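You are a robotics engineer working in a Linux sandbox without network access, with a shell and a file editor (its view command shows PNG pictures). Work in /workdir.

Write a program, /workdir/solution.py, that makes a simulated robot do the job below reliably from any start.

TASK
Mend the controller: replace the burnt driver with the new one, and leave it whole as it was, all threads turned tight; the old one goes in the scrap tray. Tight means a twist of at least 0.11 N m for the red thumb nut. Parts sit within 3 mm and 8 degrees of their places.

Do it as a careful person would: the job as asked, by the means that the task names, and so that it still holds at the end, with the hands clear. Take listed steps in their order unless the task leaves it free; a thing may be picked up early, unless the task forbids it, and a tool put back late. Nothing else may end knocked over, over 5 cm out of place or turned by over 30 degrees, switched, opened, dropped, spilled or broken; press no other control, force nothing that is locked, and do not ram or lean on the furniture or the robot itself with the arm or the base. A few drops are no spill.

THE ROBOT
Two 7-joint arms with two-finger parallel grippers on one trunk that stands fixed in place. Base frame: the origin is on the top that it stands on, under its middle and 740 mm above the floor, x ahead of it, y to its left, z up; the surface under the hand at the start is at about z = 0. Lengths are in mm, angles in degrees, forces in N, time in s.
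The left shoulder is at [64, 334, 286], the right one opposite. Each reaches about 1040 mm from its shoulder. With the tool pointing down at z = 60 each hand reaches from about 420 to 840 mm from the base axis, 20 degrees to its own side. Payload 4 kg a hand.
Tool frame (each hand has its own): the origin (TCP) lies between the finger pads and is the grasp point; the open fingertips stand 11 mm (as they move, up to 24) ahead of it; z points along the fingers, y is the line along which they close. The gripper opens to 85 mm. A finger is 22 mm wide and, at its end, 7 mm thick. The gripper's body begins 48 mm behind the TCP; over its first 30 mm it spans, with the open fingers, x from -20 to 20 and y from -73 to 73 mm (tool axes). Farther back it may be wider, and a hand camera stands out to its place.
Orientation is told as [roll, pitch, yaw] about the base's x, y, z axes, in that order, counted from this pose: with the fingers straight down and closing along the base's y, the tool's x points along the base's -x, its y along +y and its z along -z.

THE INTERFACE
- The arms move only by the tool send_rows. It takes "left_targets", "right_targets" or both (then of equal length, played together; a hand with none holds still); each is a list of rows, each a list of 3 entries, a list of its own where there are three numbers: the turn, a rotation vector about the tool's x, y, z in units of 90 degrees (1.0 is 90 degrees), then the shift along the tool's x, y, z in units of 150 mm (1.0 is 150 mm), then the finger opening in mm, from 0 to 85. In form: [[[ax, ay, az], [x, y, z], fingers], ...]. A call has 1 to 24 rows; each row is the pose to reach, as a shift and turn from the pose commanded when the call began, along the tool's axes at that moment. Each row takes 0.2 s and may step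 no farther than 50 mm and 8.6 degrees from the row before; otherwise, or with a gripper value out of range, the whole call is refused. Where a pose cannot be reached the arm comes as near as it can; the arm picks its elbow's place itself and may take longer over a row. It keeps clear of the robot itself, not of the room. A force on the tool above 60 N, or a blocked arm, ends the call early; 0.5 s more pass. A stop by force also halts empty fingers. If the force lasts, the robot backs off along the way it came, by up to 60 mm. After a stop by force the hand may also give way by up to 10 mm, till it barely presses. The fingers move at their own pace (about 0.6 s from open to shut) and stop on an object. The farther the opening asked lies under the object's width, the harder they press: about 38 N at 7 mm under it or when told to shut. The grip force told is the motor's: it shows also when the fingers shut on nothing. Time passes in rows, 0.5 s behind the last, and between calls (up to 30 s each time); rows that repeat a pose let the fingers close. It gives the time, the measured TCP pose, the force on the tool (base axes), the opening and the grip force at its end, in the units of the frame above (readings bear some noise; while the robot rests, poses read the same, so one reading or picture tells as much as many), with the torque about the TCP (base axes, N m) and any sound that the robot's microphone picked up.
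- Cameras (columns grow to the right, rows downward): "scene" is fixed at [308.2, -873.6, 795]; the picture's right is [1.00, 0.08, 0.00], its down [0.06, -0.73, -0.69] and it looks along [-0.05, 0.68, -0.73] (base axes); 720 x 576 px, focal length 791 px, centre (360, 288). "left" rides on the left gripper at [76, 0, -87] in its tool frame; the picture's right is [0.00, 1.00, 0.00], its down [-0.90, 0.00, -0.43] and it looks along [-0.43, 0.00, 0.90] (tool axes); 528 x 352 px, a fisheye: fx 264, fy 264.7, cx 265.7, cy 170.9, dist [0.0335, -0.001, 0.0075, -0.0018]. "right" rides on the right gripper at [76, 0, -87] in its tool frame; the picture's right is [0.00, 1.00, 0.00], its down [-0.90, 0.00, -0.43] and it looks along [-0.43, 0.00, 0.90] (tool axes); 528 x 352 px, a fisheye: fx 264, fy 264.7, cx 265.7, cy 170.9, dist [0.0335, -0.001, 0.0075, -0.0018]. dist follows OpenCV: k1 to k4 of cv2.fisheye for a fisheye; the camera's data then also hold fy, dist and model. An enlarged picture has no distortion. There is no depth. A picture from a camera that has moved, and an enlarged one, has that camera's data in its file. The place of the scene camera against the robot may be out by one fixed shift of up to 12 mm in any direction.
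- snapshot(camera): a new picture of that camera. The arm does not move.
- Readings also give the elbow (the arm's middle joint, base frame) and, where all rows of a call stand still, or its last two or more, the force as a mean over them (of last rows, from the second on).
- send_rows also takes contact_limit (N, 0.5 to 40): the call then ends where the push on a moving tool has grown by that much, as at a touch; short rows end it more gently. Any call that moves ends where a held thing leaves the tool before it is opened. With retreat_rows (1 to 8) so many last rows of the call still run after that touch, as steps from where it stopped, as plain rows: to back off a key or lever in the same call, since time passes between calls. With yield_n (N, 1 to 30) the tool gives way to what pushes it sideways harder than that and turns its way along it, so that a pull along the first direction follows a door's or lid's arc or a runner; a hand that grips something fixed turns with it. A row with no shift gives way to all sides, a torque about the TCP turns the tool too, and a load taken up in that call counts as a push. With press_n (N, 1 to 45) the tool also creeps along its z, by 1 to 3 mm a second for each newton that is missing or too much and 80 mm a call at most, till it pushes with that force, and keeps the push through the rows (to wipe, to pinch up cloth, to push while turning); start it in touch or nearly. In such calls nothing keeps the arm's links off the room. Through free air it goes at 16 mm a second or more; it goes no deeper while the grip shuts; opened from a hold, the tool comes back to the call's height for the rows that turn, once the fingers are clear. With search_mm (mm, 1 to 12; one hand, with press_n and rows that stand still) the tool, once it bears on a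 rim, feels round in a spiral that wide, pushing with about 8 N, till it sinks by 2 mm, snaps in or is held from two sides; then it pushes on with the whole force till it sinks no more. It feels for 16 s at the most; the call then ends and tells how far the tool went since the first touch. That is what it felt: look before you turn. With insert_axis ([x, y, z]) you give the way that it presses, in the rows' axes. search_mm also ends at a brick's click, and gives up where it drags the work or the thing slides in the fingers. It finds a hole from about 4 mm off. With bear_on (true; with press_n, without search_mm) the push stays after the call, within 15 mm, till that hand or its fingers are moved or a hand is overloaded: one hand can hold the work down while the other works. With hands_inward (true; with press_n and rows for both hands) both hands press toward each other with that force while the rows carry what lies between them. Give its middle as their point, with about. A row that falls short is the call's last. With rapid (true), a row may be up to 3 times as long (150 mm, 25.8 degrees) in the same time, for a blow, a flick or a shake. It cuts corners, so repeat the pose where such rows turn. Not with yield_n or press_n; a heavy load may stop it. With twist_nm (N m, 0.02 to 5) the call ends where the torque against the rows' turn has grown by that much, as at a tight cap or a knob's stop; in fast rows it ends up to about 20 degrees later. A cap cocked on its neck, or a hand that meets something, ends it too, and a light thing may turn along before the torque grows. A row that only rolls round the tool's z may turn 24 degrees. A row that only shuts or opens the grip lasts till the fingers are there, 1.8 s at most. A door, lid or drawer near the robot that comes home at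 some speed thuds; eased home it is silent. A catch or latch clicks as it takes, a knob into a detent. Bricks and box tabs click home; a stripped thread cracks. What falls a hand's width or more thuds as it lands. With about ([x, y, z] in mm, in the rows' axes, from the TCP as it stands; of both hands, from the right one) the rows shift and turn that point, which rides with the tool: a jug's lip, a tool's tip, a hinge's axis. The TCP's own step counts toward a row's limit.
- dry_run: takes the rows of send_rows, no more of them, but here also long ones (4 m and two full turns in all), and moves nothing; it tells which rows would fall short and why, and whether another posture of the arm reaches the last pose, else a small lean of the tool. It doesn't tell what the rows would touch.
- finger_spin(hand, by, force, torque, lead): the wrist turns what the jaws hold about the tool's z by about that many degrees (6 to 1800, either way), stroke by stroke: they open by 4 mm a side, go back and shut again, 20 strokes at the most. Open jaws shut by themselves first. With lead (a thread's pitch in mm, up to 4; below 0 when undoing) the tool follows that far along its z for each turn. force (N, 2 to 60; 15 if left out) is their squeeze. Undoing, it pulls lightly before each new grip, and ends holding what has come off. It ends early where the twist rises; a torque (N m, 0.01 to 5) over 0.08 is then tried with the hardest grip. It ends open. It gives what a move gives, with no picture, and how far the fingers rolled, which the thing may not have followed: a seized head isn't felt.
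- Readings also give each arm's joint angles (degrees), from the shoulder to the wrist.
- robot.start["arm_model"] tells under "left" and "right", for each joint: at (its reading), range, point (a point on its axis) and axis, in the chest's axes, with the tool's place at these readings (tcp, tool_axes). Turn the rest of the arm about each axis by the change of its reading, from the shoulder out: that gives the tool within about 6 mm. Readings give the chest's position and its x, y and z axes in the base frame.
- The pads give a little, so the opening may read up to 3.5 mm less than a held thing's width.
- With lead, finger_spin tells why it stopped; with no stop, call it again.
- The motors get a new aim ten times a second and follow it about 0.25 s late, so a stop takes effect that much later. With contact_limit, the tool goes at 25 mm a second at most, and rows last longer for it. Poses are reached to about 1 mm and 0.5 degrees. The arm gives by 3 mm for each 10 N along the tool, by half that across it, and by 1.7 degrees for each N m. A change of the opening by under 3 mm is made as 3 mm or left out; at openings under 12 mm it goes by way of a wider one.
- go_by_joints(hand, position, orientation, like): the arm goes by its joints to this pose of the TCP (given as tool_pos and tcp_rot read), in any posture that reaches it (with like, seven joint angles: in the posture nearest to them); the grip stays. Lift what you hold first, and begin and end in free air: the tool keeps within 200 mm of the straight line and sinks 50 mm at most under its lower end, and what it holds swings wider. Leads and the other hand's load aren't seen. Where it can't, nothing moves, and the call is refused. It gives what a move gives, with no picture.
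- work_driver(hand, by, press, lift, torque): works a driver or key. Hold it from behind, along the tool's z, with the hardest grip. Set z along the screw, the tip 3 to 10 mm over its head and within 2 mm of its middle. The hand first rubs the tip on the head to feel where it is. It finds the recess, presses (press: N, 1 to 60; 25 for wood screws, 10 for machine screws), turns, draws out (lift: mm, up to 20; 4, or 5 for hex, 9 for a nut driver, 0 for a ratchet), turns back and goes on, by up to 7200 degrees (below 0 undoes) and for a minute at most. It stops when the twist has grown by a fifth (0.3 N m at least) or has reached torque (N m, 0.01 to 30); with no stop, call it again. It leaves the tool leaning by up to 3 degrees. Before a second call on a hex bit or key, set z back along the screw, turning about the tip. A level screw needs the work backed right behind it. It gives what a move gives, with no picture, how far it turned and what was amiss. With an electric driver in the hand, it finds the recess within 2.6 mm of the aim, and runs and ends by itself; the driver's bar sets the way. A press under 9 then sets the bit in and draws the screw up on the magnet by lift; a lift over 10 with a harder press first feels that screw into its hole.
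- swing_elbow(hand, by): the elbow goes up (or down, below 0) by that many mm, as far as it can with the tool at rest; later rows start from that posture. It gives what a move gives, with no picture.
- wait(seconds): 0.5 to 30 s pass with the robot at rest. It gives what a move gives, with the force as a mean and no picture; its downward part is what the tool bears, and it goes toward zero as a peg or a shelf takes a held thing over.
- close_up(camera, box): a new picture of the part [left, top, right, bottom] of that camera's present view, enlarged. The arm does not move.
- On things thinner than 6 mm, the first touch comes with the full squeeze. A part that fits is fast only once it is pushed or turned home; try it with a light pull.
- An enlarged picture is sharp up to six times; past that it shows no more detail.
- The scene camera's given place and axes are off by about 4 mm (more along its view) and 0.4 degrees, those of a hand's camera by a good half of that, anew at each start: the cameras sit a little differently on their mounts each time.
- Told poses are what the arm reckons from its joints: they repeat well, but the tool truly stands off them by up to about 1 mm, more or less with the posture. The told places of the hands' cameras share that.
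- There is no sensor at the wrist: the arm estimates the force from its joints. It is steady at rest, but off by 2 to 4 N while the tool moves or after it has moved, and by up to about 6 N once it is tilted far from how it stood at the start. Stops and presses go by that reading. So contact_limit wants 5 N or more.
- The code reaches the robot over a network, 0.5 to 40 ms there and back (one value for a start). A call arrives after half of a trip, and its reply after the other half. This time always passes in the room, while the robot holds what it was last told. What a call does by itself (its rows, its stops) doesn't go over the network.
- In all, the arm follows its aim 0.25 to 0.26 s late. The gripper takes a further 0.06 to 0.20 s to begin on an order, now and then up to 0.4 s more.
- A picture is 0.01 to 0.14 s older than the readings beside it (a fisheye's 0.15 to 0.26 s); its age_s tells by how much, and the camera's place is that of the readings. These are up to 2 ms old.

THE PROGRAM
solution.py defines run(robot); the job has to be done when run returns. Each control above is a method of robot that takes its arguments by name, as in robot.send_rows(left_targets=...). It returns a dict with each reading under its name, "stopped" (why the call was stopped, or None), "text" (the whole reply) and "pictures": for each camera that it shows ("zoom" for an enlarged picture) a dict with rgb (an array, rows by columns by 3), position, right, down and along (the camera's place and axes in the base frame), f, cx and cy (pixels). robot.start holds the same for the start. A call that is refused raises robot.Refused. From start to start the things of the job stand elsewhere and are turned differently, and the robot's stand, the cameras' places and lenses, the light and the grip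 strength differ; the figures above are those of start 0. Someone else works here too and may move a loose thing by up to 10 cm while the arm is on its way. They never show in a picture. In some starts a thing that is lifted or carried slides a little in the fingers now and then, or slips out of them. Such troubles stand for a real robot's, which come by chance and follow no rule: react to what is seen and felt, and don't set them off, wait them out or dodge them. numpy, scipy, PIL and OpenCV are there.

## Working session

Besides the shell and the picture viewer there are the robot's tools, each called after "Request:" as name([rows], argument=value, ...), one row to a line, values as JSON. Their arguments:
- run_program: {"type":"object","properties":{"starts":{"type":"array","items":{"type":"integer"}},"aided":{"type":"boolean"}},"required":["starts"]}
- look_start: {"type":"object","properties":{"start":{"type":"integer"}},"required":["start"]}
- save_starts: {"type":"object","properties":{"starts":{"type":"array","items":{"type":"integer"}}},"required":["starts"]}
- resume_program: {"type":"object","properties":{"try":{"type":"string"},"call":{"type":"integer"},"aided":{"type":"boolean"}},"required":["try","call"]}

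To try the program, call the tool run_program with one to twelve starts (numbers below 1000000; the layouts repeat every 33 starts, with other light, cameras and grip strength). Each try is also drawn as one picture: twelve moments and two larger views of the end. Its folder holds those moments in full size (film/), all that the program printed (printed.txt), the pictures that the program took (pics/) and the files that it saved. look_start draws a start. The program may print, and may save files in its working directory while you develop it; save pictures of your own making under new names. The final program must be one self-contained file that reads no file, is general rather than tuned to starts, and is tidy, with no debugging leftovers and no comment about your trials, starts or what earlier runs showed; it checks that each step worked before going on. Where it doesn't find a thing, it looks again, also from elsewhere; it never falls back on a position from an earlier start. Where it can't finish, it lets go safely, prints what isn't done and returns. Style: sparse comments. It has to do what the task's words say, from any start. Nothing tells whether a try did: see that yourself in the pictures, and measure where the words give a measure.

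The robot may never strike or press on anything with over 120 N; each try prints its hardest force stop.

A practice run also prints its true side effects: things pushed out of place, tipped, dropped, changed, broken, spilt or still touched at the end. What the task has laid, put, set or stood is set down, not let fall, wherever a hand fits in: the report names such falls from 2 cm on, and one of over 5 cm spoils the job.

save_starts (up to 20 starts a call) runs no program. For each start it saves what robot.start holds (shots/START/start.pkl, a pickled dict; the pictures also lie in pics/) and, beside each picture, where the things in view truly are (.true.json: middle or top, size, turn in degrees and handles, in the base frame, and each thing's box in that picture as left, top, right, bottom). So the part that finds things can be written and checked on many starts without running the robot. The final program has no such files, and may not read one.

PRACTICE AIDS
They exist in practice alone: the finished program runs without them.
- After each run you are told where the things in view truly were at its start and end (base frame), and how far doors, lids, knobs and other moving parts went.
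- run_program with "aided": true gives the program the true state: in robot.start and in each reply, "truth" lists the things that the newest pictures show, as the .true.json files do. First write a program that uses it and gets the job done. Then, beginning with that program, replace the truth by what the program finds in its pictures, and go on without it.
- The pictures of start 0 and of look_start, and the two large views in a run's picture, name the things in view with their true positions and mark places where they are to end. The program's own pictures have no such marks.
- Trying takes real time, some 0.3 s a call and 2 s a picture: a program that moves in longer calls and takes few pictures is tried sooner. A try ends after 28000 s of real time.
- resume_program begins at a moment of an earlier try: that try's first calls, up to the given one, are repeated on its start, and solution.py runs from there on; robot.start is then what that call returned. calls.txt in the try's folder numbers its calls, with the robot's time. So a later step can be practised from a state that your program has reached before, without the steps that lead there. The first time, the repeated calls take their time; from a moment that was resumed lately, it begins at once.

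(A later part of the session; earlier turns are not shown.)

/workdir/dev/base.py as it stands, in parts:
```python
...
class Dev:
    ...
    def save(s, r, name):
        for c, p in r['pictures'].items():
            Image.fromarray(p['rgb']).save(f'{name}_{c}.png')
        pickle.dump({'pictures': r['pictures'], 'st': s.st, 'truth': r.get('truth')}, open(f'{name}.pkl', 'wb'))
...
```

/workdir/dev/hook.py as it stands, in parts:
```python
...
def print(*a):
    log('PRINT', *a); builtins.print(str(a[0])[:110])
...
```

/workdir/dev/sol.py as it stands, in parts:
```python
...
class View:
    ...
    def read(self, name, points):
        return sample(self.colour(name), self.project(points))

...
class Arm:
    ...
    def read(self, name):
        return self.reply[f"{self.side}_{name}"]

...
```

Request:
run_program(starts=[165,166,167,168,169,170,172,174,175,176,177,178])

```text
start 165: the program ran to its end; ended at 705 s after 371 calls; force stops 0; side effects: none; picture: runs/050_start165/film.png
truly, at the start (base frame, mm): plotter controller middle [210.0, -173.0, 33.0], turned 11.0 degrees; fan hood middle [210.0, -173.0, 36.0], turned 11.0 degrees; driver middle [338.0, -408.0, 11.0], turned 57.0 degrees; red thumb nut middle [155.0, -183.0, 63.0], turned 11.0 degrees; red thumb nut middle [266.0, -163.0, 63.0], turned 11.0 degrees; scrap tray top [354.0, -318.0, 4.0], turned -45.0 degrees; leaflet middle [381.0, 38.0, 133.0], turned -41.0 degrees; spares holder middle [255.0, -403.0, 6.0], turned -45.0 degrees; scrap tray middle [354.0, -318.0, 14.0], turned -45.0 degrees
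truly, at the end (base frame, mm): plotter controller middle [211.0, -171.0, 33.0], turned 10.0 degrees; fan hood middle [210.0, -170.0, 36.0], turned 10.0 degrees; driver middle [179.0, -177.0, 34.0], turned 10.0 degrees; driver middle [242.0, -165.0, 34.0], turned 10.0 degrees; driver middle [211.0, -171.0, 32.0], turned 10.0 degrees; red thumb nut middle [155.0, -181.0, 63.0], turned -123.0 degrees; red thumb nut middle [266.0, -161.0, 63.0], turned 76.0 degrees; burnt driver middle [335.0, -302.0, 15.0], turned 30.0 degrees; scrap tray top [353.0, -317.0, 4.0], turned -45.0 degrees; leaflet middle [381.0, 38.0, 133.0], turned -41.0 degrees
The controller is mended.

start 166: the program ran to its end; ended at 800 s after 433 calls; force stops 0; side effects: none; picture: runs/050_start166/film.png
truly, at the start (base frame, mm): plotter controller middle [90.0, -158.0, 33.0], turned 83.0 degrees; fan hood middle [90.0, -158.0, 36.0], turned 83.0 degrees; driver middle [5.0, 143.0, 11.0], turned 101.0 degrees; red thumb nut middle [84.0, -214.0, 63.0], turned 83.0 degrees; red thumb nut middle [97.0, -103.0, 63.0], turned 83.0 degrees; scrap tray top [181.0, 57.0, 4.0], turned 124.0 degrees; scrap tray middle [181.0, 57.0, 14.0], turned 124.0 degrees; spares holder middle [155.0, 215.0, 6.0], turned 90.0 degrees
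truly, at the end (base frame, mm): plotter controller middle [90.0, -141.0, 33.0], turned 84.0 degrees; fan hood middle [91.0, -142.0, 36.0], turned 84.0 degrees; driver middle [87.0, -173.0, 34.0], turned 84.0 degrees; driver middle [94.0, -110.0, 34.0], turned 84.0 degrees; red thumb nut middle [84.0, -197.0, 63.0], turned -23.0 degrees; red thumb nut middle [97.0, -86.0, 63.0], turned -113.0 degrees; burnt driver middle [194.0, 41.0, 15.0], turned 120.0 degrees; scrap tray top [181.0, 57.0, 4.0], turned 124.0 degrees; scrap tray middle [181.0, 57.0, 14.0], turned 124.0 degrees; leaflet middle [-204.0, 135.0, 133.0], turned 103.0 degrees
The controller is mended.

start 167: the program ran to its end; ended at 762 s after 389 calls; force stops 0; side effects: none; picture: runs/050_start167/film.png
truly, at the start (base frame, mm): plotter controller middle [297.0, 413.0, 33.0], turned -115.0 degrees; fan hood middle [297.0, 413.0, 36.0], turned -115.0 degrees; driver middle [250.0, 174.0, 11.0], turned -141.0 degrees; red thumb nut middle [321.0, 463.0, 63.0], turned -115.0 degrees; red thumb nut middle [273.0, 362.0, 63.0], turned -115.0 degrees; scrap tray top [156.0, 125.0, 4.0], turned 115.0 degrees; leaflet middle [388.0, 79.0, 133.0], turned -130.0 degrees; scrap tray middle [156.0, 125.0, 14.0], turned 115.0 degrees
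truly, at the end (base frame, mm): plotter controller middle [298.0, 414.0, 33.0], turned -115.0 degrees; fan hood middle [298.0, 414.0, 36.0], turned -115.0 degrees; driver middle [312.0, 443.0, 34.0], turned -115.0 degrees; driver middle [284.0, 385.0, 34.0], turned -115.0 degrees; driver middle [298.0, 414.0, 32.0], turned -115.0 degrees; red thumb nut middle [322.0, 465.0, 63.0], turned -48.0 degrees; red thumb nut middle [274.0, 364.0, 63.0], turned -52.0 degrees; burnt driver middle [168.0, 108.0, 15.0], turned 150.0 degrees; scrap tray top [156.0, 125.0, 4.0], turned 115.0 degrees; leaflet middle [388.0, 79.0, 133.0], turned -130.0 degrees; scrap tray middle [156.0, 125.0, 14.0], turned 115.0 degrees; spares holder middle [21.0, 170.0, 6.0], turned -135.0 degrees
The controller is mended.

start 168: the program ran to its end; ended at 751 s after 396 calls; force stops 0; side effects: none; picture: runs/050_start168/film.png
truly, at the start (base frame, mm): plotter controller middle [199.0, -236.0, 33.0], turned -77.0 degrees; fan hood middle [199.0, -236.0, 36.0], turned -77.0 degrees; driver middle [276.0, -358.0, 11.0], turned -27.0 degrees; red thumb nut middle [186.0, -182.0, 63.0], turned -77.0 degrees; red thumb nut middle [211.0, -291.0, 63.0], turned -77.0 degrees; scrap tray top [404.0, -403.0, 4.0], turned 115.0 degrees; leaflet middle [371.0, -123.0, 133.0], turned -46.0 degrees; spares holder middle [325.0, -474.0, 6.0], turned -45.0 degrees; scrap tray middle [404.0, -403.0, 14.0], turned 115.0 degrees
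truly, at the end (base frame, mm): plotter controller middle [199.0, -236.0, 33.0], turned -79.0 degrees; fan hood middle [199.0, -236.0, 36.0], turned -79.0 degrees; driver middle [199.0, -236.0, 32.0], turned -79.0 degrees; red thumb nut middle [188.0, -181.0, 63.0], turned 16.0 degrees; red thumb nut middle [210.0, -291.0, 63.0], turned 91.0 degrees; burnt driver middle [395.0, -385.0, 15.0], turned -60.0 degrees; scrap tray top [404.0, -403.0, 4.0], turned 115.0 degrees; leaflet middle [371.0, -123.0, 133.0], turned -46.0 degrees
The controller is mended.

start 169: the program ran to its end; ended at 665 s after 352 calls; force stops 0; side effects: none; picture: runs/050_start169/film.png
truly, at the start (base frame, mm): plotter controller middle [132.0, 133.0, 33.0], turned -163.0 degrees; fan hood middle [132.0, 133.0, 36.0], turned -163.0 degrees; driver middle [157.0, 38.0, 11.0], turned 28.0 degrees; red thumb nut middle [186.0, 149.0, 63.0], turned -163.0 degrees; red thumb nut middle [79.0, 117.0, 63.0], turned -163.0 degrees; scrap tray top [225.0, -75.0, 4.0], turned -90.0 degrees; leaflet middle [472.0, 164.0, 133.0], turned -77.0 degrees; scrap tray middle [225.0, -75.0, 14.0], turned -90.0 degrees; spares holder middle [95.0, -65.0, 6.0], turned -90.0 degrees
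truly, at the end (base frame, mm): plotter controller middle [134.0, 130.0, 33.0], turned -162.0 degrees; fan hood middle [133.0, 131.0, 36.0], turned -162.0 degrees; driver middle [134.0, 130.0, 32.0], turned -162.0 degrees; red thumb nut middle [187.0, 147.0, 63.0], turned 25.0 degrees; red thumb nut middle [80.0, 114.0, 63.0], turned -31.0 degrees; burnt driver middle [223.0, -57.0, 15.0], turned 180.0 degrees; scrap tray top [225.0, -75.0, 4.0], turned -90.0 degrees; spares holder middle [95.0, -65.0, 6.0], turned -90.0 degrees; scrap tray middle [225.0, -75.0, 14.0], turned -90.0 degrees
The controller is mended.

start 170: the program ran to its end; ended at 771 s after 358 calls; force stops 0; side effects: none; picture: runs/050_start170/film.png
truly, at the start (base frame, mm): plotter controller middle [325.0, 298.0, 33.0], turned -75.0 degrees; fan hood middle [325.0, 298.0, 36.0], turned -75.0 degrees; driver middle [238.0, 150.0, 11.0], turned -130.0 degrees; red thumb nut middle [310.0, 352.0, 63.0], turned -75.0 degrees; red thumb nut middle [339.0, 243.0, 63.0], turned -75.0 degrees; scrap tray top [128.0, 111.0, 4.0], turned -76.0 degrees; leaflet middle [468.0, 80.0, 133.0], turned -137.0 degrees; scrap tray middle [128.0, 111.0, 14.0], turned -76.0 degrees
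truly, at the end (base frame, mm): plotter controller middle [322.0, 297.0, 33.0], turned -75.0 degrees; fan hood middle [322.0, 297.0, 36.0], turned -74.0 degrees; driver middle [322.0, 297.0, 32.0], turned -75.0 degrees; red thumb nut middle [308.0, 351.0, 63.0], turned 127.0 degrees; red thumb nut middle [337.0, 243.0, 63.0], turned 2.0 degrees; burnt driver middle [125.0, 129.0, 15.0], turned -60.0 degrees; scrap tray top [128.0, 111.0, 4.0], turned -76.0 degrees; scrap tray middle [128.0, 111.0, 14.0], turned -76.0 degrees; leaflet middle [468.0, 80.0, 133.0], turned -137.0 degrees; spares holder middle [21.0, 170.0, 6.0], turned -135.0 degrees
The controller is mended.

start 172: the program ran to its end; ended at 701 s after 388 calls; force stops 0; side effects: none; picture: runs/050_start172/film.png
truly, at the start (base frame, mm): plotter controller middle [136.0, -90.0, 33.0], turned 101.0 degrees; fan hood middle [136.0, -90.0, 36.0], turned 101.0 degrees; driver middle [133.0, 37.0, 11.0], turned 151.0 degrees; red thumb nut middle [147.0, -145.0, 63.0], turned 101.0 degrees; red thumb nut middle [126.0, -35.0, 63.0], turned 101.0 degrees; scrap tray top [50.0, 126.0, 4.0], turned -173.0 degrees; spares holder middle [155.0, 215.0, 6.0], turned 90.0 degrees
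truly, at the end (base frame, mm): plotter controller middle [137.0, -88.0, 33.0], turned 101.0 degrees; fan hood middle [137.0, -87.0, 36.0], turned 101.0 degrees; red thumb nut middle [148.0, -143.0, 63.0], turned -86.0 degrees; red thumb nut middle [126.0, -33.0, 63.0], turned -81.0 degrees; burnt driver middle [47.0, 128.0, 15.0], turned 120.0 degrees; scrap tray top [50.0, 126.0, 4.0], turned -173.0 degrees; scrap tray middle [50.0, 126.0, 14.0], turned -173.0 degrees; leaflet middle [-212.0, -1.0, 133.0], turned 107.0 degrees; spares holder middle [155.0, 215.0, 6.0], turned 90.0 degrees
The controller is mended.

start 174: the program ran to its end; ended at 762 s after 383 calls; force stops 0; side effects: none; picture: runs/050_start174/film.png
truly, at the start (base frame, mm): plotter controller middle [269.0, -243.0, 33.0], turned -19.0 degrees; fan hood middle [269.0, -243.0, 36.0], turned -19.0 degrees; driver middle [189.0, -385.0, 11.0], turned -34.0 degrees; red thumb nut middle [216.0, -224.0, 63.0], turned -19.0 degrees; red thumb nut middle [322.0, -261.0, 63.0], turned -19.0 degrees; scrap tray top [393.0, -383.0, 4.0], turned -120.0 degrees; leaflet middle [451.0, -126.0, 133.0], turned -45.0 degrees; spares holder middle [325.0, -474.0, 6.0], turned -45.0 degrees; scrap tray middle [393.0, -383.0, 14.0], turned -120.0 degrees
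truly, at the end (base frame, mm): plotter controller middle [269.0, -245.0, 33.0], turned -21.0 degrees; fan hood middle [270.0, -245.0, 36.0], turned -21.0 degrees; driver middle [269.0, -245.0, 32.0], turned -21.0 degrees; red thumb nut middle [217.0, -225.0, 63.0], turned 137.0 degrees; red thumb nut middle [322.0, -265.0, 63.0], turned 65.0 degrees; burnt driver middle [385.0, -402.0, 15.0], turned -60.0 degrees; scrap tray top [393.0, -383.0, 4.0], turned -120.0 degrees; leaflet middle [451.0, -126.0, 133.0], turned -45.0 degrees
The controller is mended.

start 175: the program ran to its end; ended at 722 s after 401 calls; force stops 0; side effects: none; picture: runs/050_start175/film.png
truly, at the start (base frame, mm): plotter controller middle [184.0, -52.0, 33.0], turned 137.0 degrees; fan hood middle [184.0, -52.0, 36.0], turned 137.0 degrees; red thumb nut middle [225.0, -90.0, 63.0], turned 137.0 degrees; red thumb nut middle [143.0, -14.0, 63.0], turned 137.0 degrees; scrap tray top [25.0, 125.0, 4.0], turned 90.0 degrees
truly, at the end (base frame, mm): plotter controller middle [185.0, -55.0, 33.0], turned 138.0 degrees; fan hood middle [185.0, -55.0, 36.0], turned 138.0 degrees; driver middle [185.0, -55.0, 32.0], turned 138.0 degrees; red thumb nut middle [227.0, -93.0, 63.0], turned 17.0 degrees; red thumb nut middle [144.0, -18.0, 63.0], turned -131.0 degrees; burnt driver middle [24.0, 125.0, 15.0], turned 180.0 degrees; scrap tray top [25.0, 125.0, 4.0], turned 90.0 degrees; spares holder middle [155.0, 115.0, 6.0], turned 90.0 degrees; scrap tray middle [25.0, 125.0, 14.0], turned 90.0 degrees
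The controller is mended.

start 176: the program ran to its end; ended at 678 s after 374 calls; force stops 0; side effects: none; picture: runs/050_start176/film.png
truly, at the start (base frame, mm): plotter controller middle [101.0, -138.0, 33.0], turned -20.0 degrees; fan hood middle [101.0, -138.0, 36.0], turned -20.0 degrees; driver middle [306.0, -275.0, 11.0], turned -89.0 degrees; red thumb nut middle [48.0, -119.0, 63.0], turned -20.0 degrees; red thumb nut middle [153.0, -157.0, 63.0], turned -20.0 degrees; scrap tray top [366.0, -371.0, 4.0], turned -54.0 degrees; leaflet middle [521.0, -66.0, 133.0], turned -43.0 degrees; spares holder middle [325.0, -474.0, 6.0], turned -45.0 degrees; scrap tray middle [366.0, -371.0, 14.0], turned -54.0 degrees
truly, at the end (base frame, mm): plotter controller middle [102.0, -135.0, 33.0], turned -21.0 degrees; fan hood middle [102.0, -136.0, 36.0], turned -21.0 degrees; driver middle [102.0, -135.0, 32.0], turned -21.0 degrees; red thumb nut middle [50.0, -116.0, 63.0], turned 145.0 degrees; red thumb nut middle [155.0, -155.0, 63.0], turned 26.0 degrees; burnt driver middle [356.0, -357.0, 15.0], turned 0.0 degrees; scrap tray top [366.0, -371.0, 4.0], turned -54.0 degrees
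The controller is mended.

start 177: the program ran to its end; ended at 742 s after 369 calls; force stops 0; side effects: none; picture: runs/050_start177/film.png
truly, at the start (base frame, mm): plotter controller middle [233.0, -300.0, 33.0], turned -94.0 degrees; fan hood middle [233.0, -300.0, 36.0], turned -94.0 degrees; driver middle [375.0, -263.0, 11.0], turned 28.0 degrees; red thumb nut middle [236.0, -245.0, 63.0], turned -94.0 degrees; red thumb nut middle [229.0, -356.0, 63.0], turned -94.0 degrees; scrap tray top [424.0, -389.0, 4.0], turned -45.0 degrees; scrap tray middle [424.0, -389.0, 14.0], turned -45.0 degrees; leaflet middle [447.0, -87.0, 133.0], turned -56.0 degrees; spares holder middle [325.0, -474.0, 6.0], turned -45.0 degrees
truly, at the end (base frame, mm): plotter controller middle [233.0, -300.0, 33.0], turned -94.0 degrees; fan hood middle [232.0, -299.0, 36.0], turned -94.0 degrees; driver middle [233.0, -300.0, 32.0], turned -94.0 degrees; red thumb nut middle [237.0, -244.0, 63.0], turned 34.0 degrees; red thumb nut middle [229.0, -356.0, 63.0], turned 67.0 degrees; burnt driver middle [408.0, -377.0, 15.0], turned -150.0 degrees; scrap tray top [424.0, -389.0, 4.0], turned -45.0 degrees
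The controller is mended.

start 178: the program ran to its end; ended at 728 s after 398 calls; force stops 0; side effects: none; picture: runs/050_start178/film.png
truly, at the start (base frame, mm): plotter controller middle [263.0, 233.0, 33.0], turned -81.0 degrees; fan hood middle [263.0, 233.0, 36.0], turned -81.0 degrees; driver middle [150.0, 268.0, 11.0], turned -115.0 degrees; red thumb nut middle [255.0, 289.0, 63.0], turned -81.0 degrees; red thumb nut middle [272.0, 178.0, 63.0], turned -81.0 degrees; scrap tray top [196.0, -17.0, 4.0], turned -172.0 degrees; leaflet middle [494.0, 161.0, 133.0], turned -84.0 degrees; scrap tray middle [196.0, -17.0, 14.0], turned -172.0 degrees; spares holder middle [95.0, -65.0, 6.0], turned -90.0 degrees
truly, at the end (base frame, mm): plotter controller middle [263.0, 233.0, 33.0], turned -81.0 degrees; fan hood middle [264.0, 233.0, 36.0], turned -81.0 degrees; driver middle [263.0, 233.0, 32.0], turned -81.0 degrees; red thumb nut middle [255.0, 288.0, 63.0], turned 66.0 degrees; red thumb nut middle [272.0, 178.0, 63.0], turned 30.0 degrees; burnt driver middle [218.0, -17.0, 15.0], turned -90.0 degrees; scrap tray top [196.0, -17.0, 4.0], turned -172.0 degrees; scrap tray middle [196.0, -17.0, 14.0], turned -172.0 degrees; spares holder middle [95.0, -65.0, 6.0], turned -90.0 degrees
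The controller is mended.
```

```bash
cd /workdir; cat > dev/seat.py <<'EOF'
import glob,re,collections,numpy as np
Z=collections.Counter();T=collections.Counter();Y=collections.Counter();D=[]
for f in sorted(glob.glob('/workdir/runs/0[34]*/log.txt')):
    L=open(f).read().split('===== put the hood back')
    if len(L)<2: continue
    l=[x for x in L[0].split('\n') if 'TRUE' in x]
    if not l: continue
    it=[x.split() for x in l[-1].split('TRUE')[1].split('|')]; C=[x for x in it if x[0]=='C']; ds=[x for x in it if x[0]=='D']
    if not C or len(ds)<3: continue
    c=C[0]; d=min(ds,key=lambda x:(float(x[3]),-float(x[5][1:]))); a=np.radians(float(c[4][1:])); v=np.array([float(d[1])-float(c[1]),float(d[2])-float(c[2])])
    x,y=v@[np.cos(a),np.sin(a)],v@[-np.sin(a),np.cos(a)]; D.append(((x+16)%32-16,y)); Z[d[3]]+=1; T[d[5]]+=1; Y[(float(d[4][1:])-float(c[4][1:])+180)%360-180]+=1
print(Z,T,Y,np.std(D,0),np.mean(D,0),np.abs(D).max(0))
EOF
python3 dev/seat.py; ls runs/050_start172/film runs/050_start166/film | tr '\n' ' '; grep -n "close_up" runs/050_start172/calls.txt | sed -n 18,32p | cut -c1-100; ls runs/050_start172/pics | grep -c png
```

```text
Counter({'32': 84, '33': 2, '34': 1}) Counter({'t1': 28, 't0': 24, 't2': 22, 't3': 9, 't4': 3, 't6': 1}) Counter({0.0: 80, -1.0: 4, 1.0: 3}) [0.262056   0.21518546] [0.03015032 0.00183297] [0.98768834 0.97029573]
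runs/050_start166/film: 00_0s.png 01_34s.png 02_55s.png 03_103s.png 04_153s.png 05_214s.png 06_276s.png 07_351s.png 08_485s.png 09_635s.png 10_704s.png 11_800s.png  runs/050_start172/film: 00_0s.png 01_41s.png 02_64s.png 03_99s.png 04_138s.png 05_183s.png 06_254s.png 07_293s.png 08_405s.png 09_565s.png 10_629s.png 11_701s.png 134:134 304.3 s close_up
136:136 306.8 s close_up
140:140 310.4 s close_up
142:142 313.7 s close_up
143:143 314.0 s close_up
149:149 319.4 s close_up
153:153 322.3 s close_up
157:157 325.1 s close_up
161:161 327.9 s close_up
165:165 333.6 s close_up
169:169 340.9 s close_up
173:173 345.4 s close_up
175:175 348.1 s close_up
177:177 350.0 s close_up
180:180 353.2 s close_up
75
```

View /workdir/runs/050_start172/film.png

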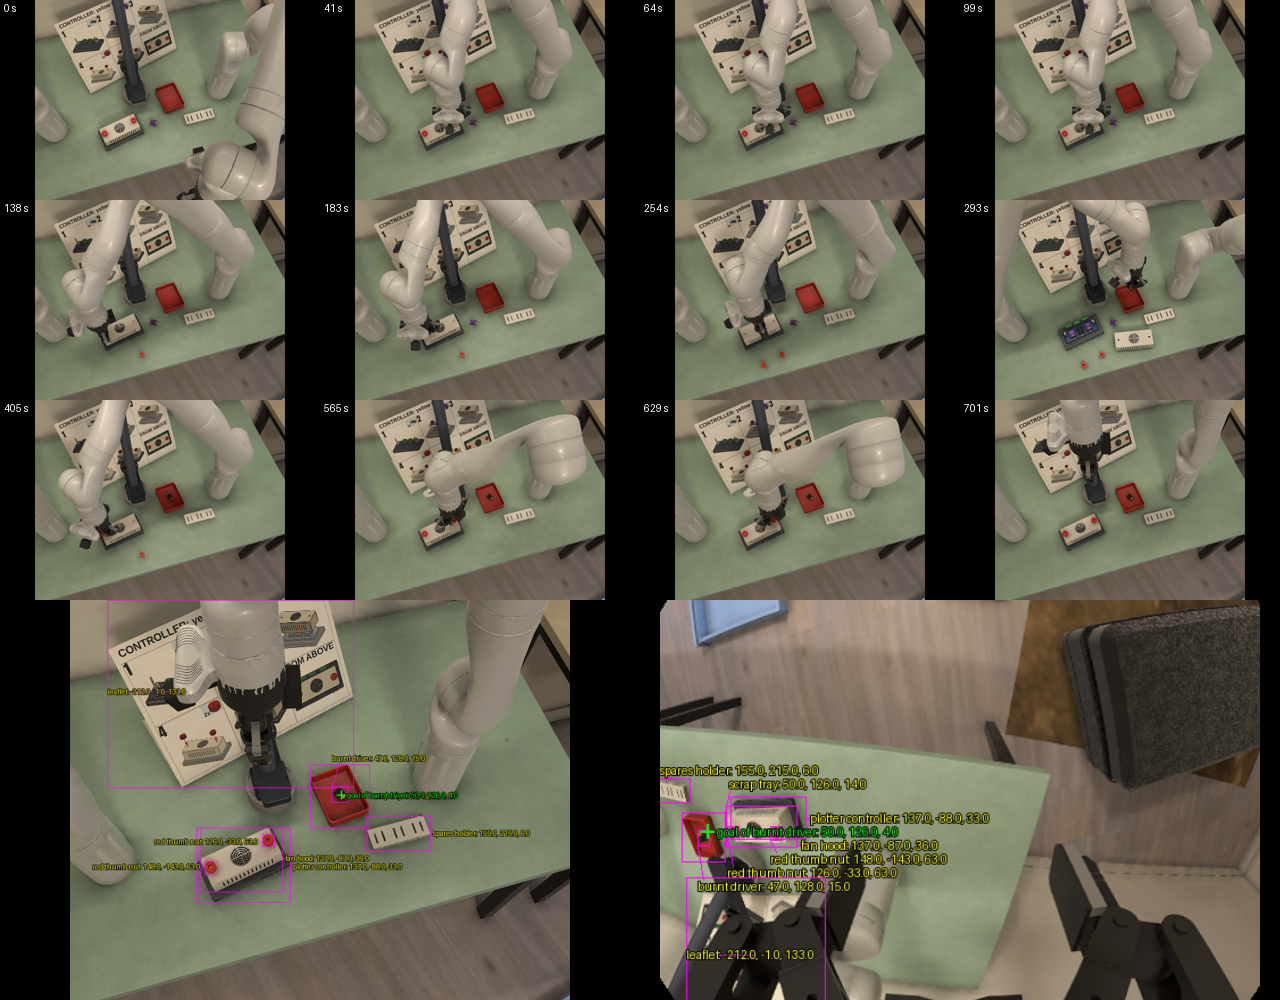

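```bash
cd /workdir && cmp solution.py bak/solution_final_050.py && echo same && wc -l solution.py && python3 -m py_compile solution.py && grep -nE "open\(|pickle|truth|imwrite|\.save\(|start ?[0-9]+|TODO|debug" solution.py | head -20; grep -nE "^import|^from" solution.py; ls runs | tail -14; ls runs/050_start172/pics | tail -20
```

```text
same
2212 solution.py
6:import copy
7:import contextlib
8:import itertools
9:import time
11:import cv2
12:import numpy as np
13:from scipy.spatial.transform import Rotation
049_start163
049_start164
050_start165
050_start166
050_start167
050_start168
050_start169
050_start170
050_start172
050_start174
050_start175
050_start176
050_start177
050_start178
347_zoom.json
347_zoom.png
357_zoom.json
357_zoom.png
364_zoom.json
364_zoom.png
372_zoom.json
372_zoom.png
384_zoom.json
384_zoom.png
389_zoom.json
389_zoom.png
398_zoom.json
398_zoom.png
406_zoom.json
406_zoom.png
411_zoom.json
411_zoom.png
416_zoom.json
416_zoom.png
```

```bash
cd /workdir && for d in runs/050_*; do echo "== $d"; tail -n 6 $d/printed.txt; done; grep -n "#" solution.py | head -80
```

```text
== runs/050_start165
The controller is mended.
== runs/050_start166
The controller is mended.
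== runs/050_start167
The controller is mended.
== runs/050_start168
The controller is mended.
== runs/050_start169
The controller is mended.
== runs/050_start170
The controller is mended.
== runs/050_start172
The controller is mended.
== runs/050_start174
The controller is mended.
== runs/050_start175
The controller is mended.
== runs/050_start176
The controller is mended.
== runs/050_start177
The controller is mended.
== runs/050_start178
The controller is mended.
19:# The controller, with its front toward -y.
372:# Patterns, for finding things from afar: points, their colour and their weight.
416:# Outlines, for measuring things from near: convex parts and the colour that ends at their edge.
462:    # How it may lie after a fall: on the table, and on top of something.
864:        # Until the leaflet is measured, the arms stay above its top.
952:            # The robot keeps its elbows clear by itself, so their near misses count for little.
1534:# Half the hood's width as it lies, the point to grip, the squeeze, and the roll that tips it over.
1592:        # From here on the load counts as upright at the final pitch, with its foot at the lowest point.
1754:            # A view from behind speaks against the leaflet, so each view is also tried alone.
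1845:        # After letting go, the arm springs back to its aim only once it moves.
1934:            # Only the open controller shows which way round it stands.
2014:                # A stop may leave the hand a little above the touch.
```

```bash
cd /workdir && for s in 166 172; do echo == $s; ls runs/050_start$s; grep -n "close_up\|snapshot" runs/050_start$s/calls.txt | awk '{print $1,$2,$3,$4,$5}' | tr '\n' ';' | cut -c1-2500; echo; done
python3 - <<'E'
import glob,os
from PIL import Image,ImageDraw
for s in (166,172):
    fs=sorted(glob.glob(f'runs/050_start{s}/pics/*_zoom.png'))
    fs=[f for f in fs if 90<=int(os.path.basename(f)[:3])<=260]
    W,H=300,220
    cols=6
    rows=(len(fs)+cols-1)//cols
    im=Image.new('RGB',(cols*W,rows*H))
    for i,f in enumerate(fs):
        p=Image.open(f).convert('RGB'); p.thumbnail((W,H))
        im.paste(p,((i%cols)*W,(i//cols)*H))
        ImageDraw.Draw(im).text(((i%cols)*W+3,(i//cols)*H+3),os.path.basename(f)[:3],fill=(255,255,0))
    im.save(f'/tmp/sheet{s}.png'); print(s,len(fs),im.size)
E
```

```text
== 166
calls.txt
film
film.png
pics
printed.txt
solution.py
3:3 3.1 s snapshot ;4:4 3.6 s snapshot ;5:5 4.0 s snapshot ;7:7 6.9 s close_up ;9:9 10.0 s snapshot ;15:15 20.8 s snapshot ;19:19 34.7 s close_up ;23:23 39.5 s close_up ;29:29 49.7 s close_up ;39:39 78.5 s close_up ;48:48 104.8 s close_up ;57:57 131.3 s close_up ;66:66 158.4 s close_up ;71:71 168.9 s snapshot ;80:80 184.1 s close_up ;88:88 208.2 s close_up ;95:95 231.8 s close_up ;102:102 254.5 s close_up ;109:109 277.2 s close_up ;113:113 285.2 s snapshot ;122:122 302.4 s close_up ;126:126 306.5 s close_up ;128:128 308.7 s snapshot ;135:135 321.1 s close_up ;136:136 321.8 s close_up ;138:138 323.7 s close_up ;144:144 331.2 s snapshot ;145:145 331.3 s snapshot ;154:154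 347.3 s close_up ;160:160 362.2 s close_up ;162:162 363.6 s close_up ;164:164 365.0 s close_up ;168:168 368.3 s close_up ;169:169 368.4 s snapshot ;179:179 392.9 s close_up ;183:183 397.0 s close_up ;185:185 399.9 s close_up ;186:186 400.5 s close_up ;191:191 405.6 s close_up ;195:195 411.5 s close_up ;197:197 415.3 s close_up ;201:201 419.9 s close_up ;203:203 422.8 s close_up ;205:205 425.0 s close_up ;208:208 428.3 s close_up ;214:214 437.8 s close_up ;218:218 441.4 s close_up ;220:220 444.3 s close_up ;221:221 444.7 s close_up ;222:222 445.1 s close_up ;229:229 453.6 s close_up ;240:240 482.0 s close_up ;251:251 508.9 s close_up ;262:262 535.0 s close_up ;273:273 560.6 s close_up ;278:278 567.6 s close_up ;283:283 573.9 s close_up ;302:302 593.3 s close_up ;306:306 597.3 s close_up ;309:309 601.8 s close_up ;310:310 602.2 s close_up ;311:311 602.5 s close_up ;318:318 611.5 s close_up ;329:329 636.4 s close_up ;334:334 644.4 s close_up ;339:339 651.2 s close_up ;348:348 667.2 s close_up ;353:353 674.6 s close_up ;360:360 686.8 s close_up ;375:375 717.2 s close_up ;390:390 748.3 s close_up ;395:395 755.1 s close_up ;400:400 762.0 s close_up ;405:405 767.9 s close_up ;425:425 788.9 s close_up ;429:429 793.6 s close_up ;

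== 172
calls.txt
film
film.png
pics
printed.txt
solution.py
3:3 2.7 s snapshot ;4:4 3.1 s snapshot ;5:5 3.4 s snapshot ;8:8 8.2 s close_up ;10:10 11.3 s snapshot ;13:13 16.9 s snapshot ;17:17 24.3 s close_up ;25:25 47.9 s close_up ;32:32 70.5 s close_up ;39:39 93.2 s close_up ;46:46 115.8 s close_up ;50:50 123.5 s snapshot ;57:57 136.1 s close_up ;65:65 161.4 s close_up ;72:72 184.3 s close_up ;79:79 207.2 s close_up ;86:86 232.2 s close_up ;90:90 240.0 s snapshot ;98:98 254.0 s close_up ;102:102 258.6 s close_up ;104:104 260.8 s snapshot ;111:111 271.2 s close_up ;112:112 271.8 s close_up ;116:116 280.1 s close_up ;119:119 285.1 s close_up ;125:125 293.4 s snapshot ;126:126 293.5 s snapshot ;134:134 304.3 s close_up ;136:136 306.8 s close_up ;140:140 310.4 s close_up ;142:142 313.7 s close_up ;143:143 314.0 s close_up ;149:149 319.4 s close_up ;153:153 322.3 s close_up ;157:157 325.1 s close_up ;161:161 327.9 s close_up ;165:165 333.6 s close_up ;169:169 340.9 s close_up ;173:173 345.4 s close_up ;175:175 348.1 s close_up ;177:177 350.0 s close_up ;180:180 353.2 s close_up ;189:189 372.0 s close_up ;193:193 375.9 s close_up ;195:195 378.4 s close_up ;196:196 378.8 s close_up ;197:197 379.1 s close_up ;204:204 388.0 s close_up ;213:213 406.8 s close_up ;218:218 413.4 s close_up ;229:229 438.9 s close_up ;240:240 464.7 s close_up ;251:251 490.8 s close_up ;256:256 498.6 s close_up ;261:261 504.6 s close_up ;266:266 510.4 s close_up ;285:285 529.7 s close_up ;289:289 533.2 s close_up ;291:291 535.7 s close_up ;292:292 536.0 s close_up ;293:293 536.3 s close_up ;300:300 544.8 s close_up ;305:305 553.5 s close_up ;314:314 572.9 s close_up ;321:321 587.1 s close_up ;328:328 601.1 s close_up ;339:339 629.6 s close_up ;344:344 636.2 s close_up ;353:353 657.0 s close_up ;360:360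 670.1 s close_up ;365:365 676.5 s close_up ;370:370 681.6 s close_up ;

166 31 (1800, 1320)
172 32 (1800, 1320)
```

View /tmp/sheet166.png

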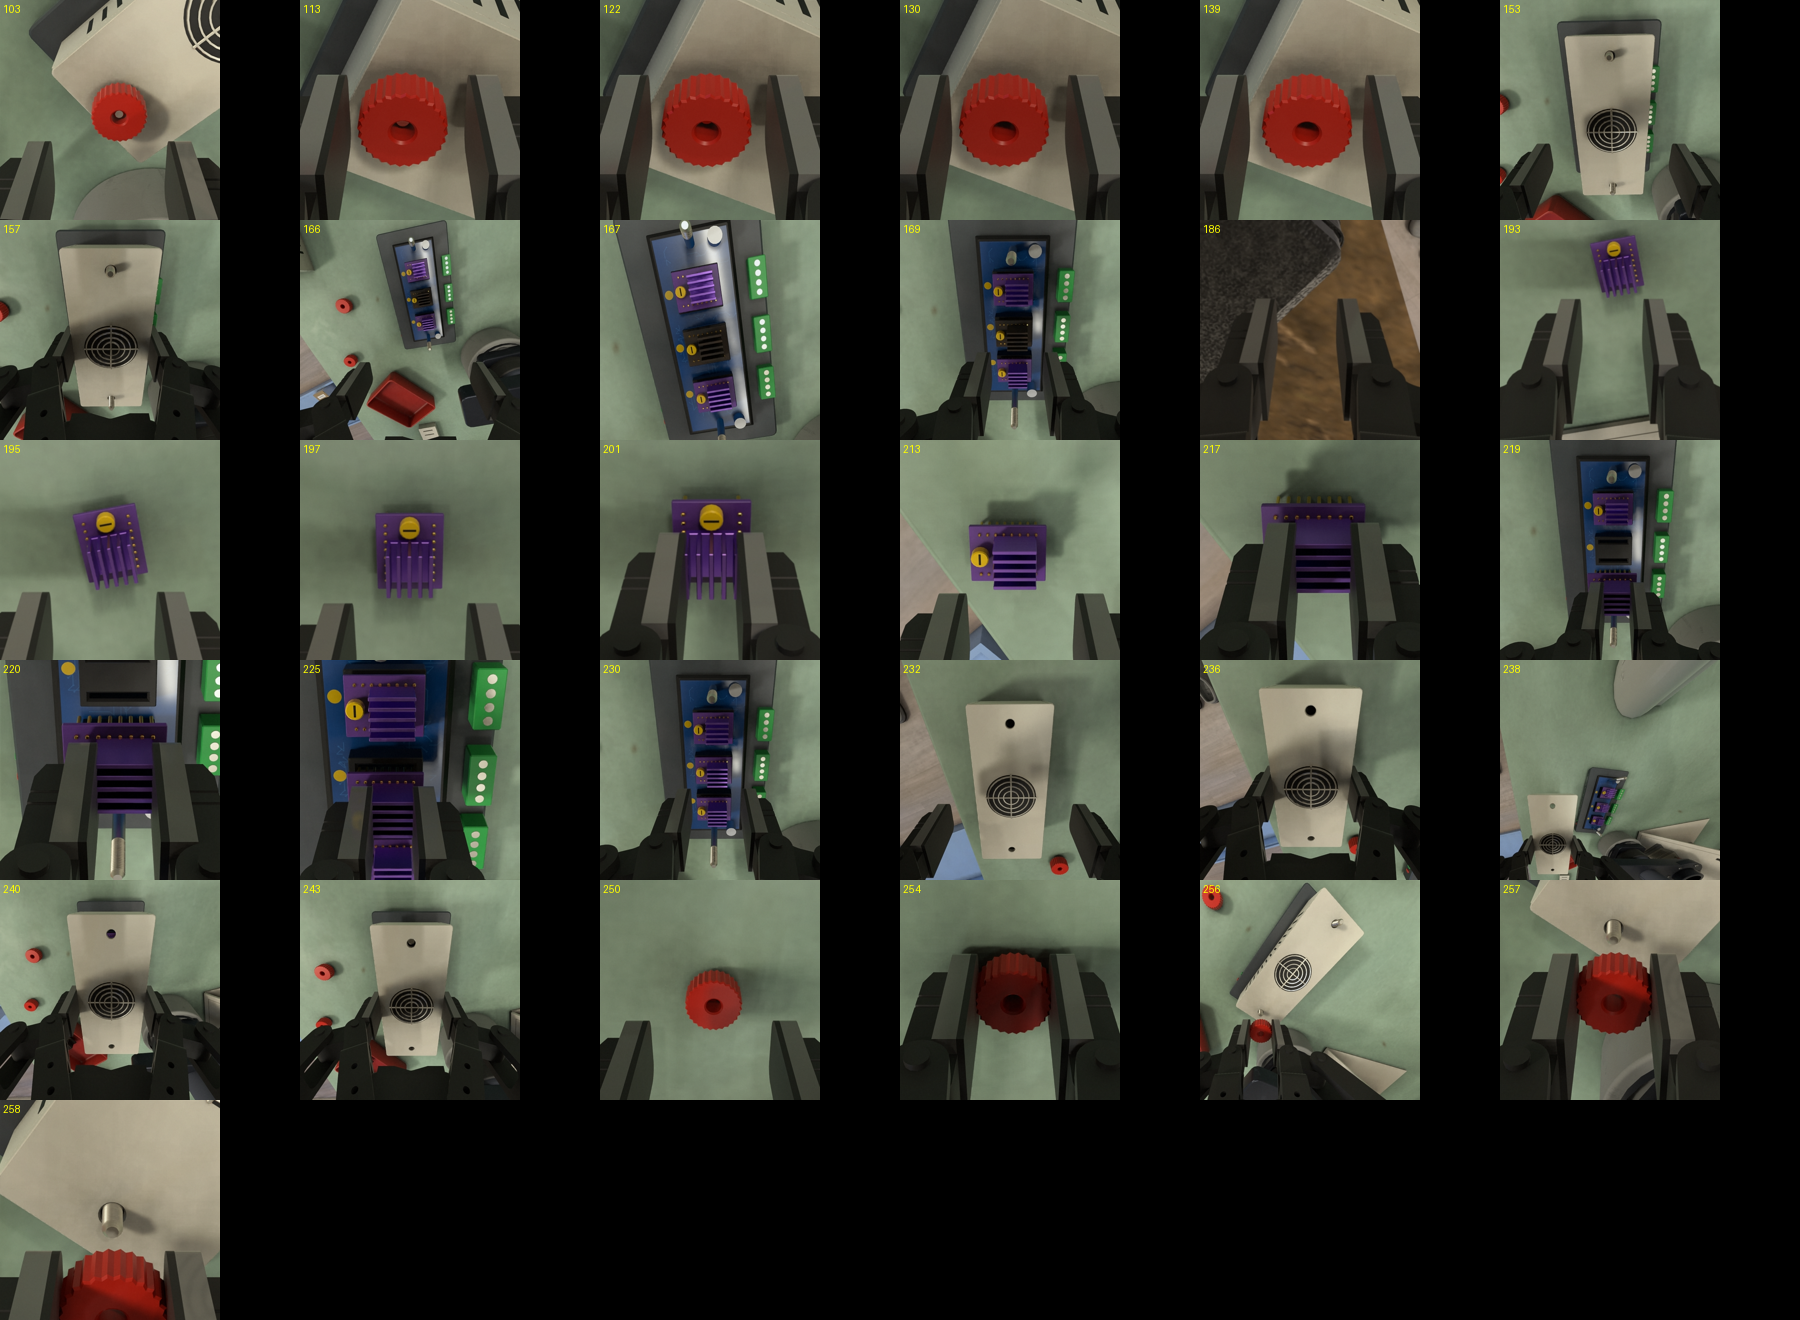

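View /tmp/sheet172.png

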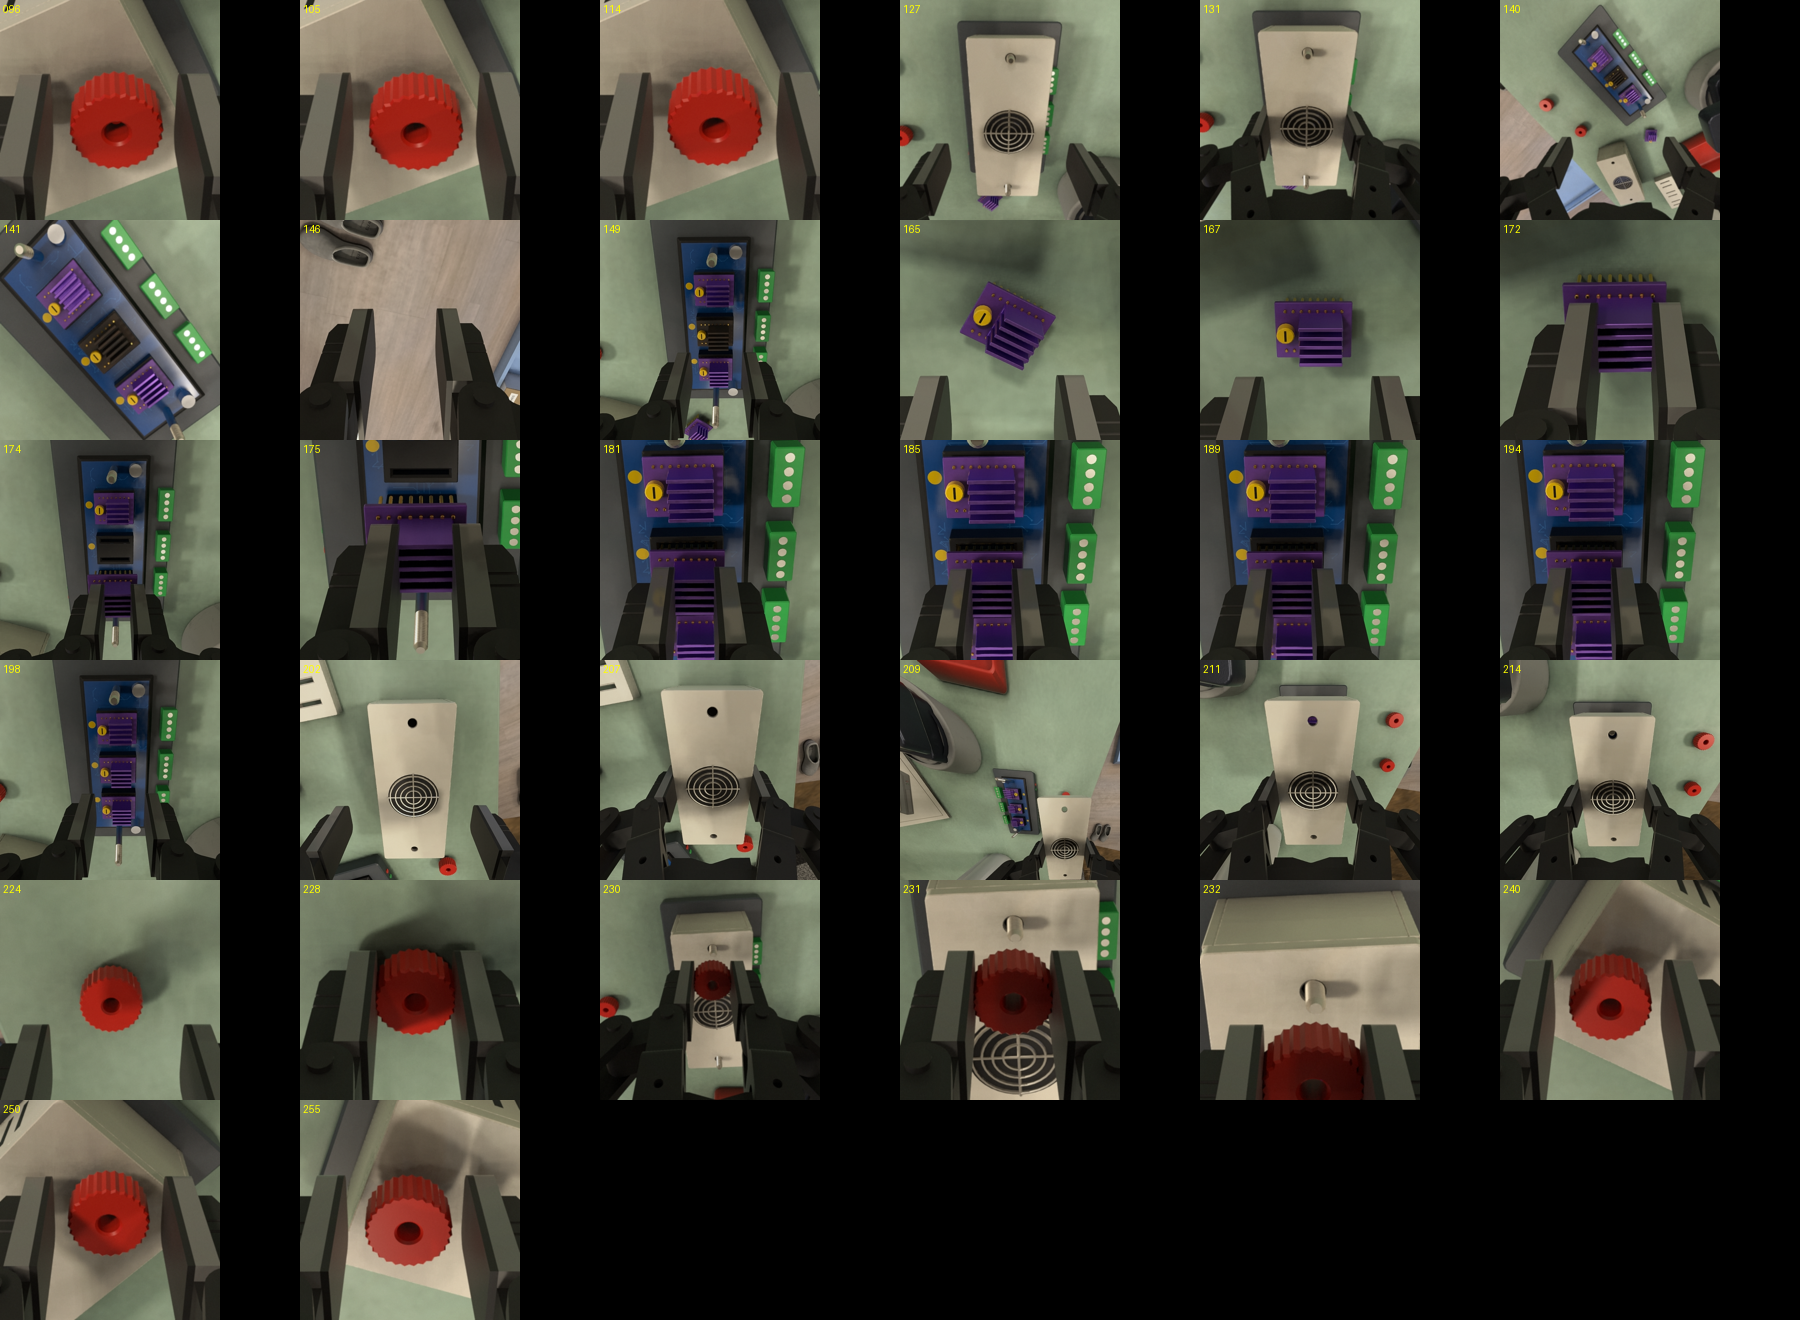

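```bash
cd /workdir && python3 - <<'E'
from PIL import Image,ImageDraw
fs=['runs/050_start166/pics/169_zoom.png','runs/050_start166/pics/230_zoom.png','runs/050_start172/pics/149_zoom.png','runs/050_start172/pics/198_zoom.png']
im=Image.new('RGB',(4*450,900))
for i,f in enumerate(fs):
    p=Image.open(f).convert('RGB'); w,h=p.size
    p=p.crop((int(.33*w),int(.12*h),int(.68*w),int(.82*h))).resize((450,900),Image.LANCZOS)
    im.paste(p,(i*450,0)); ImageDraw.Draw(im).text((i*450+4,4),f[9:],fill=(255,255,0))
im.save('/tmp/cmp.png')
E
sed -n 140,175p runs/050_start172/calls.txt | cut -c1-220; grep -n "def plug\|def seat\|def fit_driver\|def insert" solution.py
```

```text
140 310.4 s close_up
141 313.4 s send_rows
142 313.7 s close_up
143 314.0 s close_up
144 314.8 s send_rows
145 315.9 s send_rows
146 316.6 s send_rows
147 318.4 s send_rows
148 319.1 s send_rows
149 319.4 s close_up
150 320.2 s send_rows
151 321.3 s send_rows
152 322.0 s send_rows
153 322.3 s close_up
154 323.1 s send_rows
155 324.1 s send_rows
156 324.8 s send_rows
157 325.1 s close_up
158 325.9 s send_rows
159 326.9 s send_rows
160 327.6 s send_rows
161 327.9 s close_up
162 331.3 s send_rows
163 332.4 s send_rows
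164 333.3 s send_rows
165 333.6 s close_up
166 336.0 s send_rows
167 338.3 s send_rows
168 340.6 s send_rows
169 340.9 s close_up
170 341.7 s send_rows
171 343.6 s send_rows
172 345.1 s send_rows
173 345.4 s close_up
174 347.8 s send_rows
175 348.1 s close_up
```

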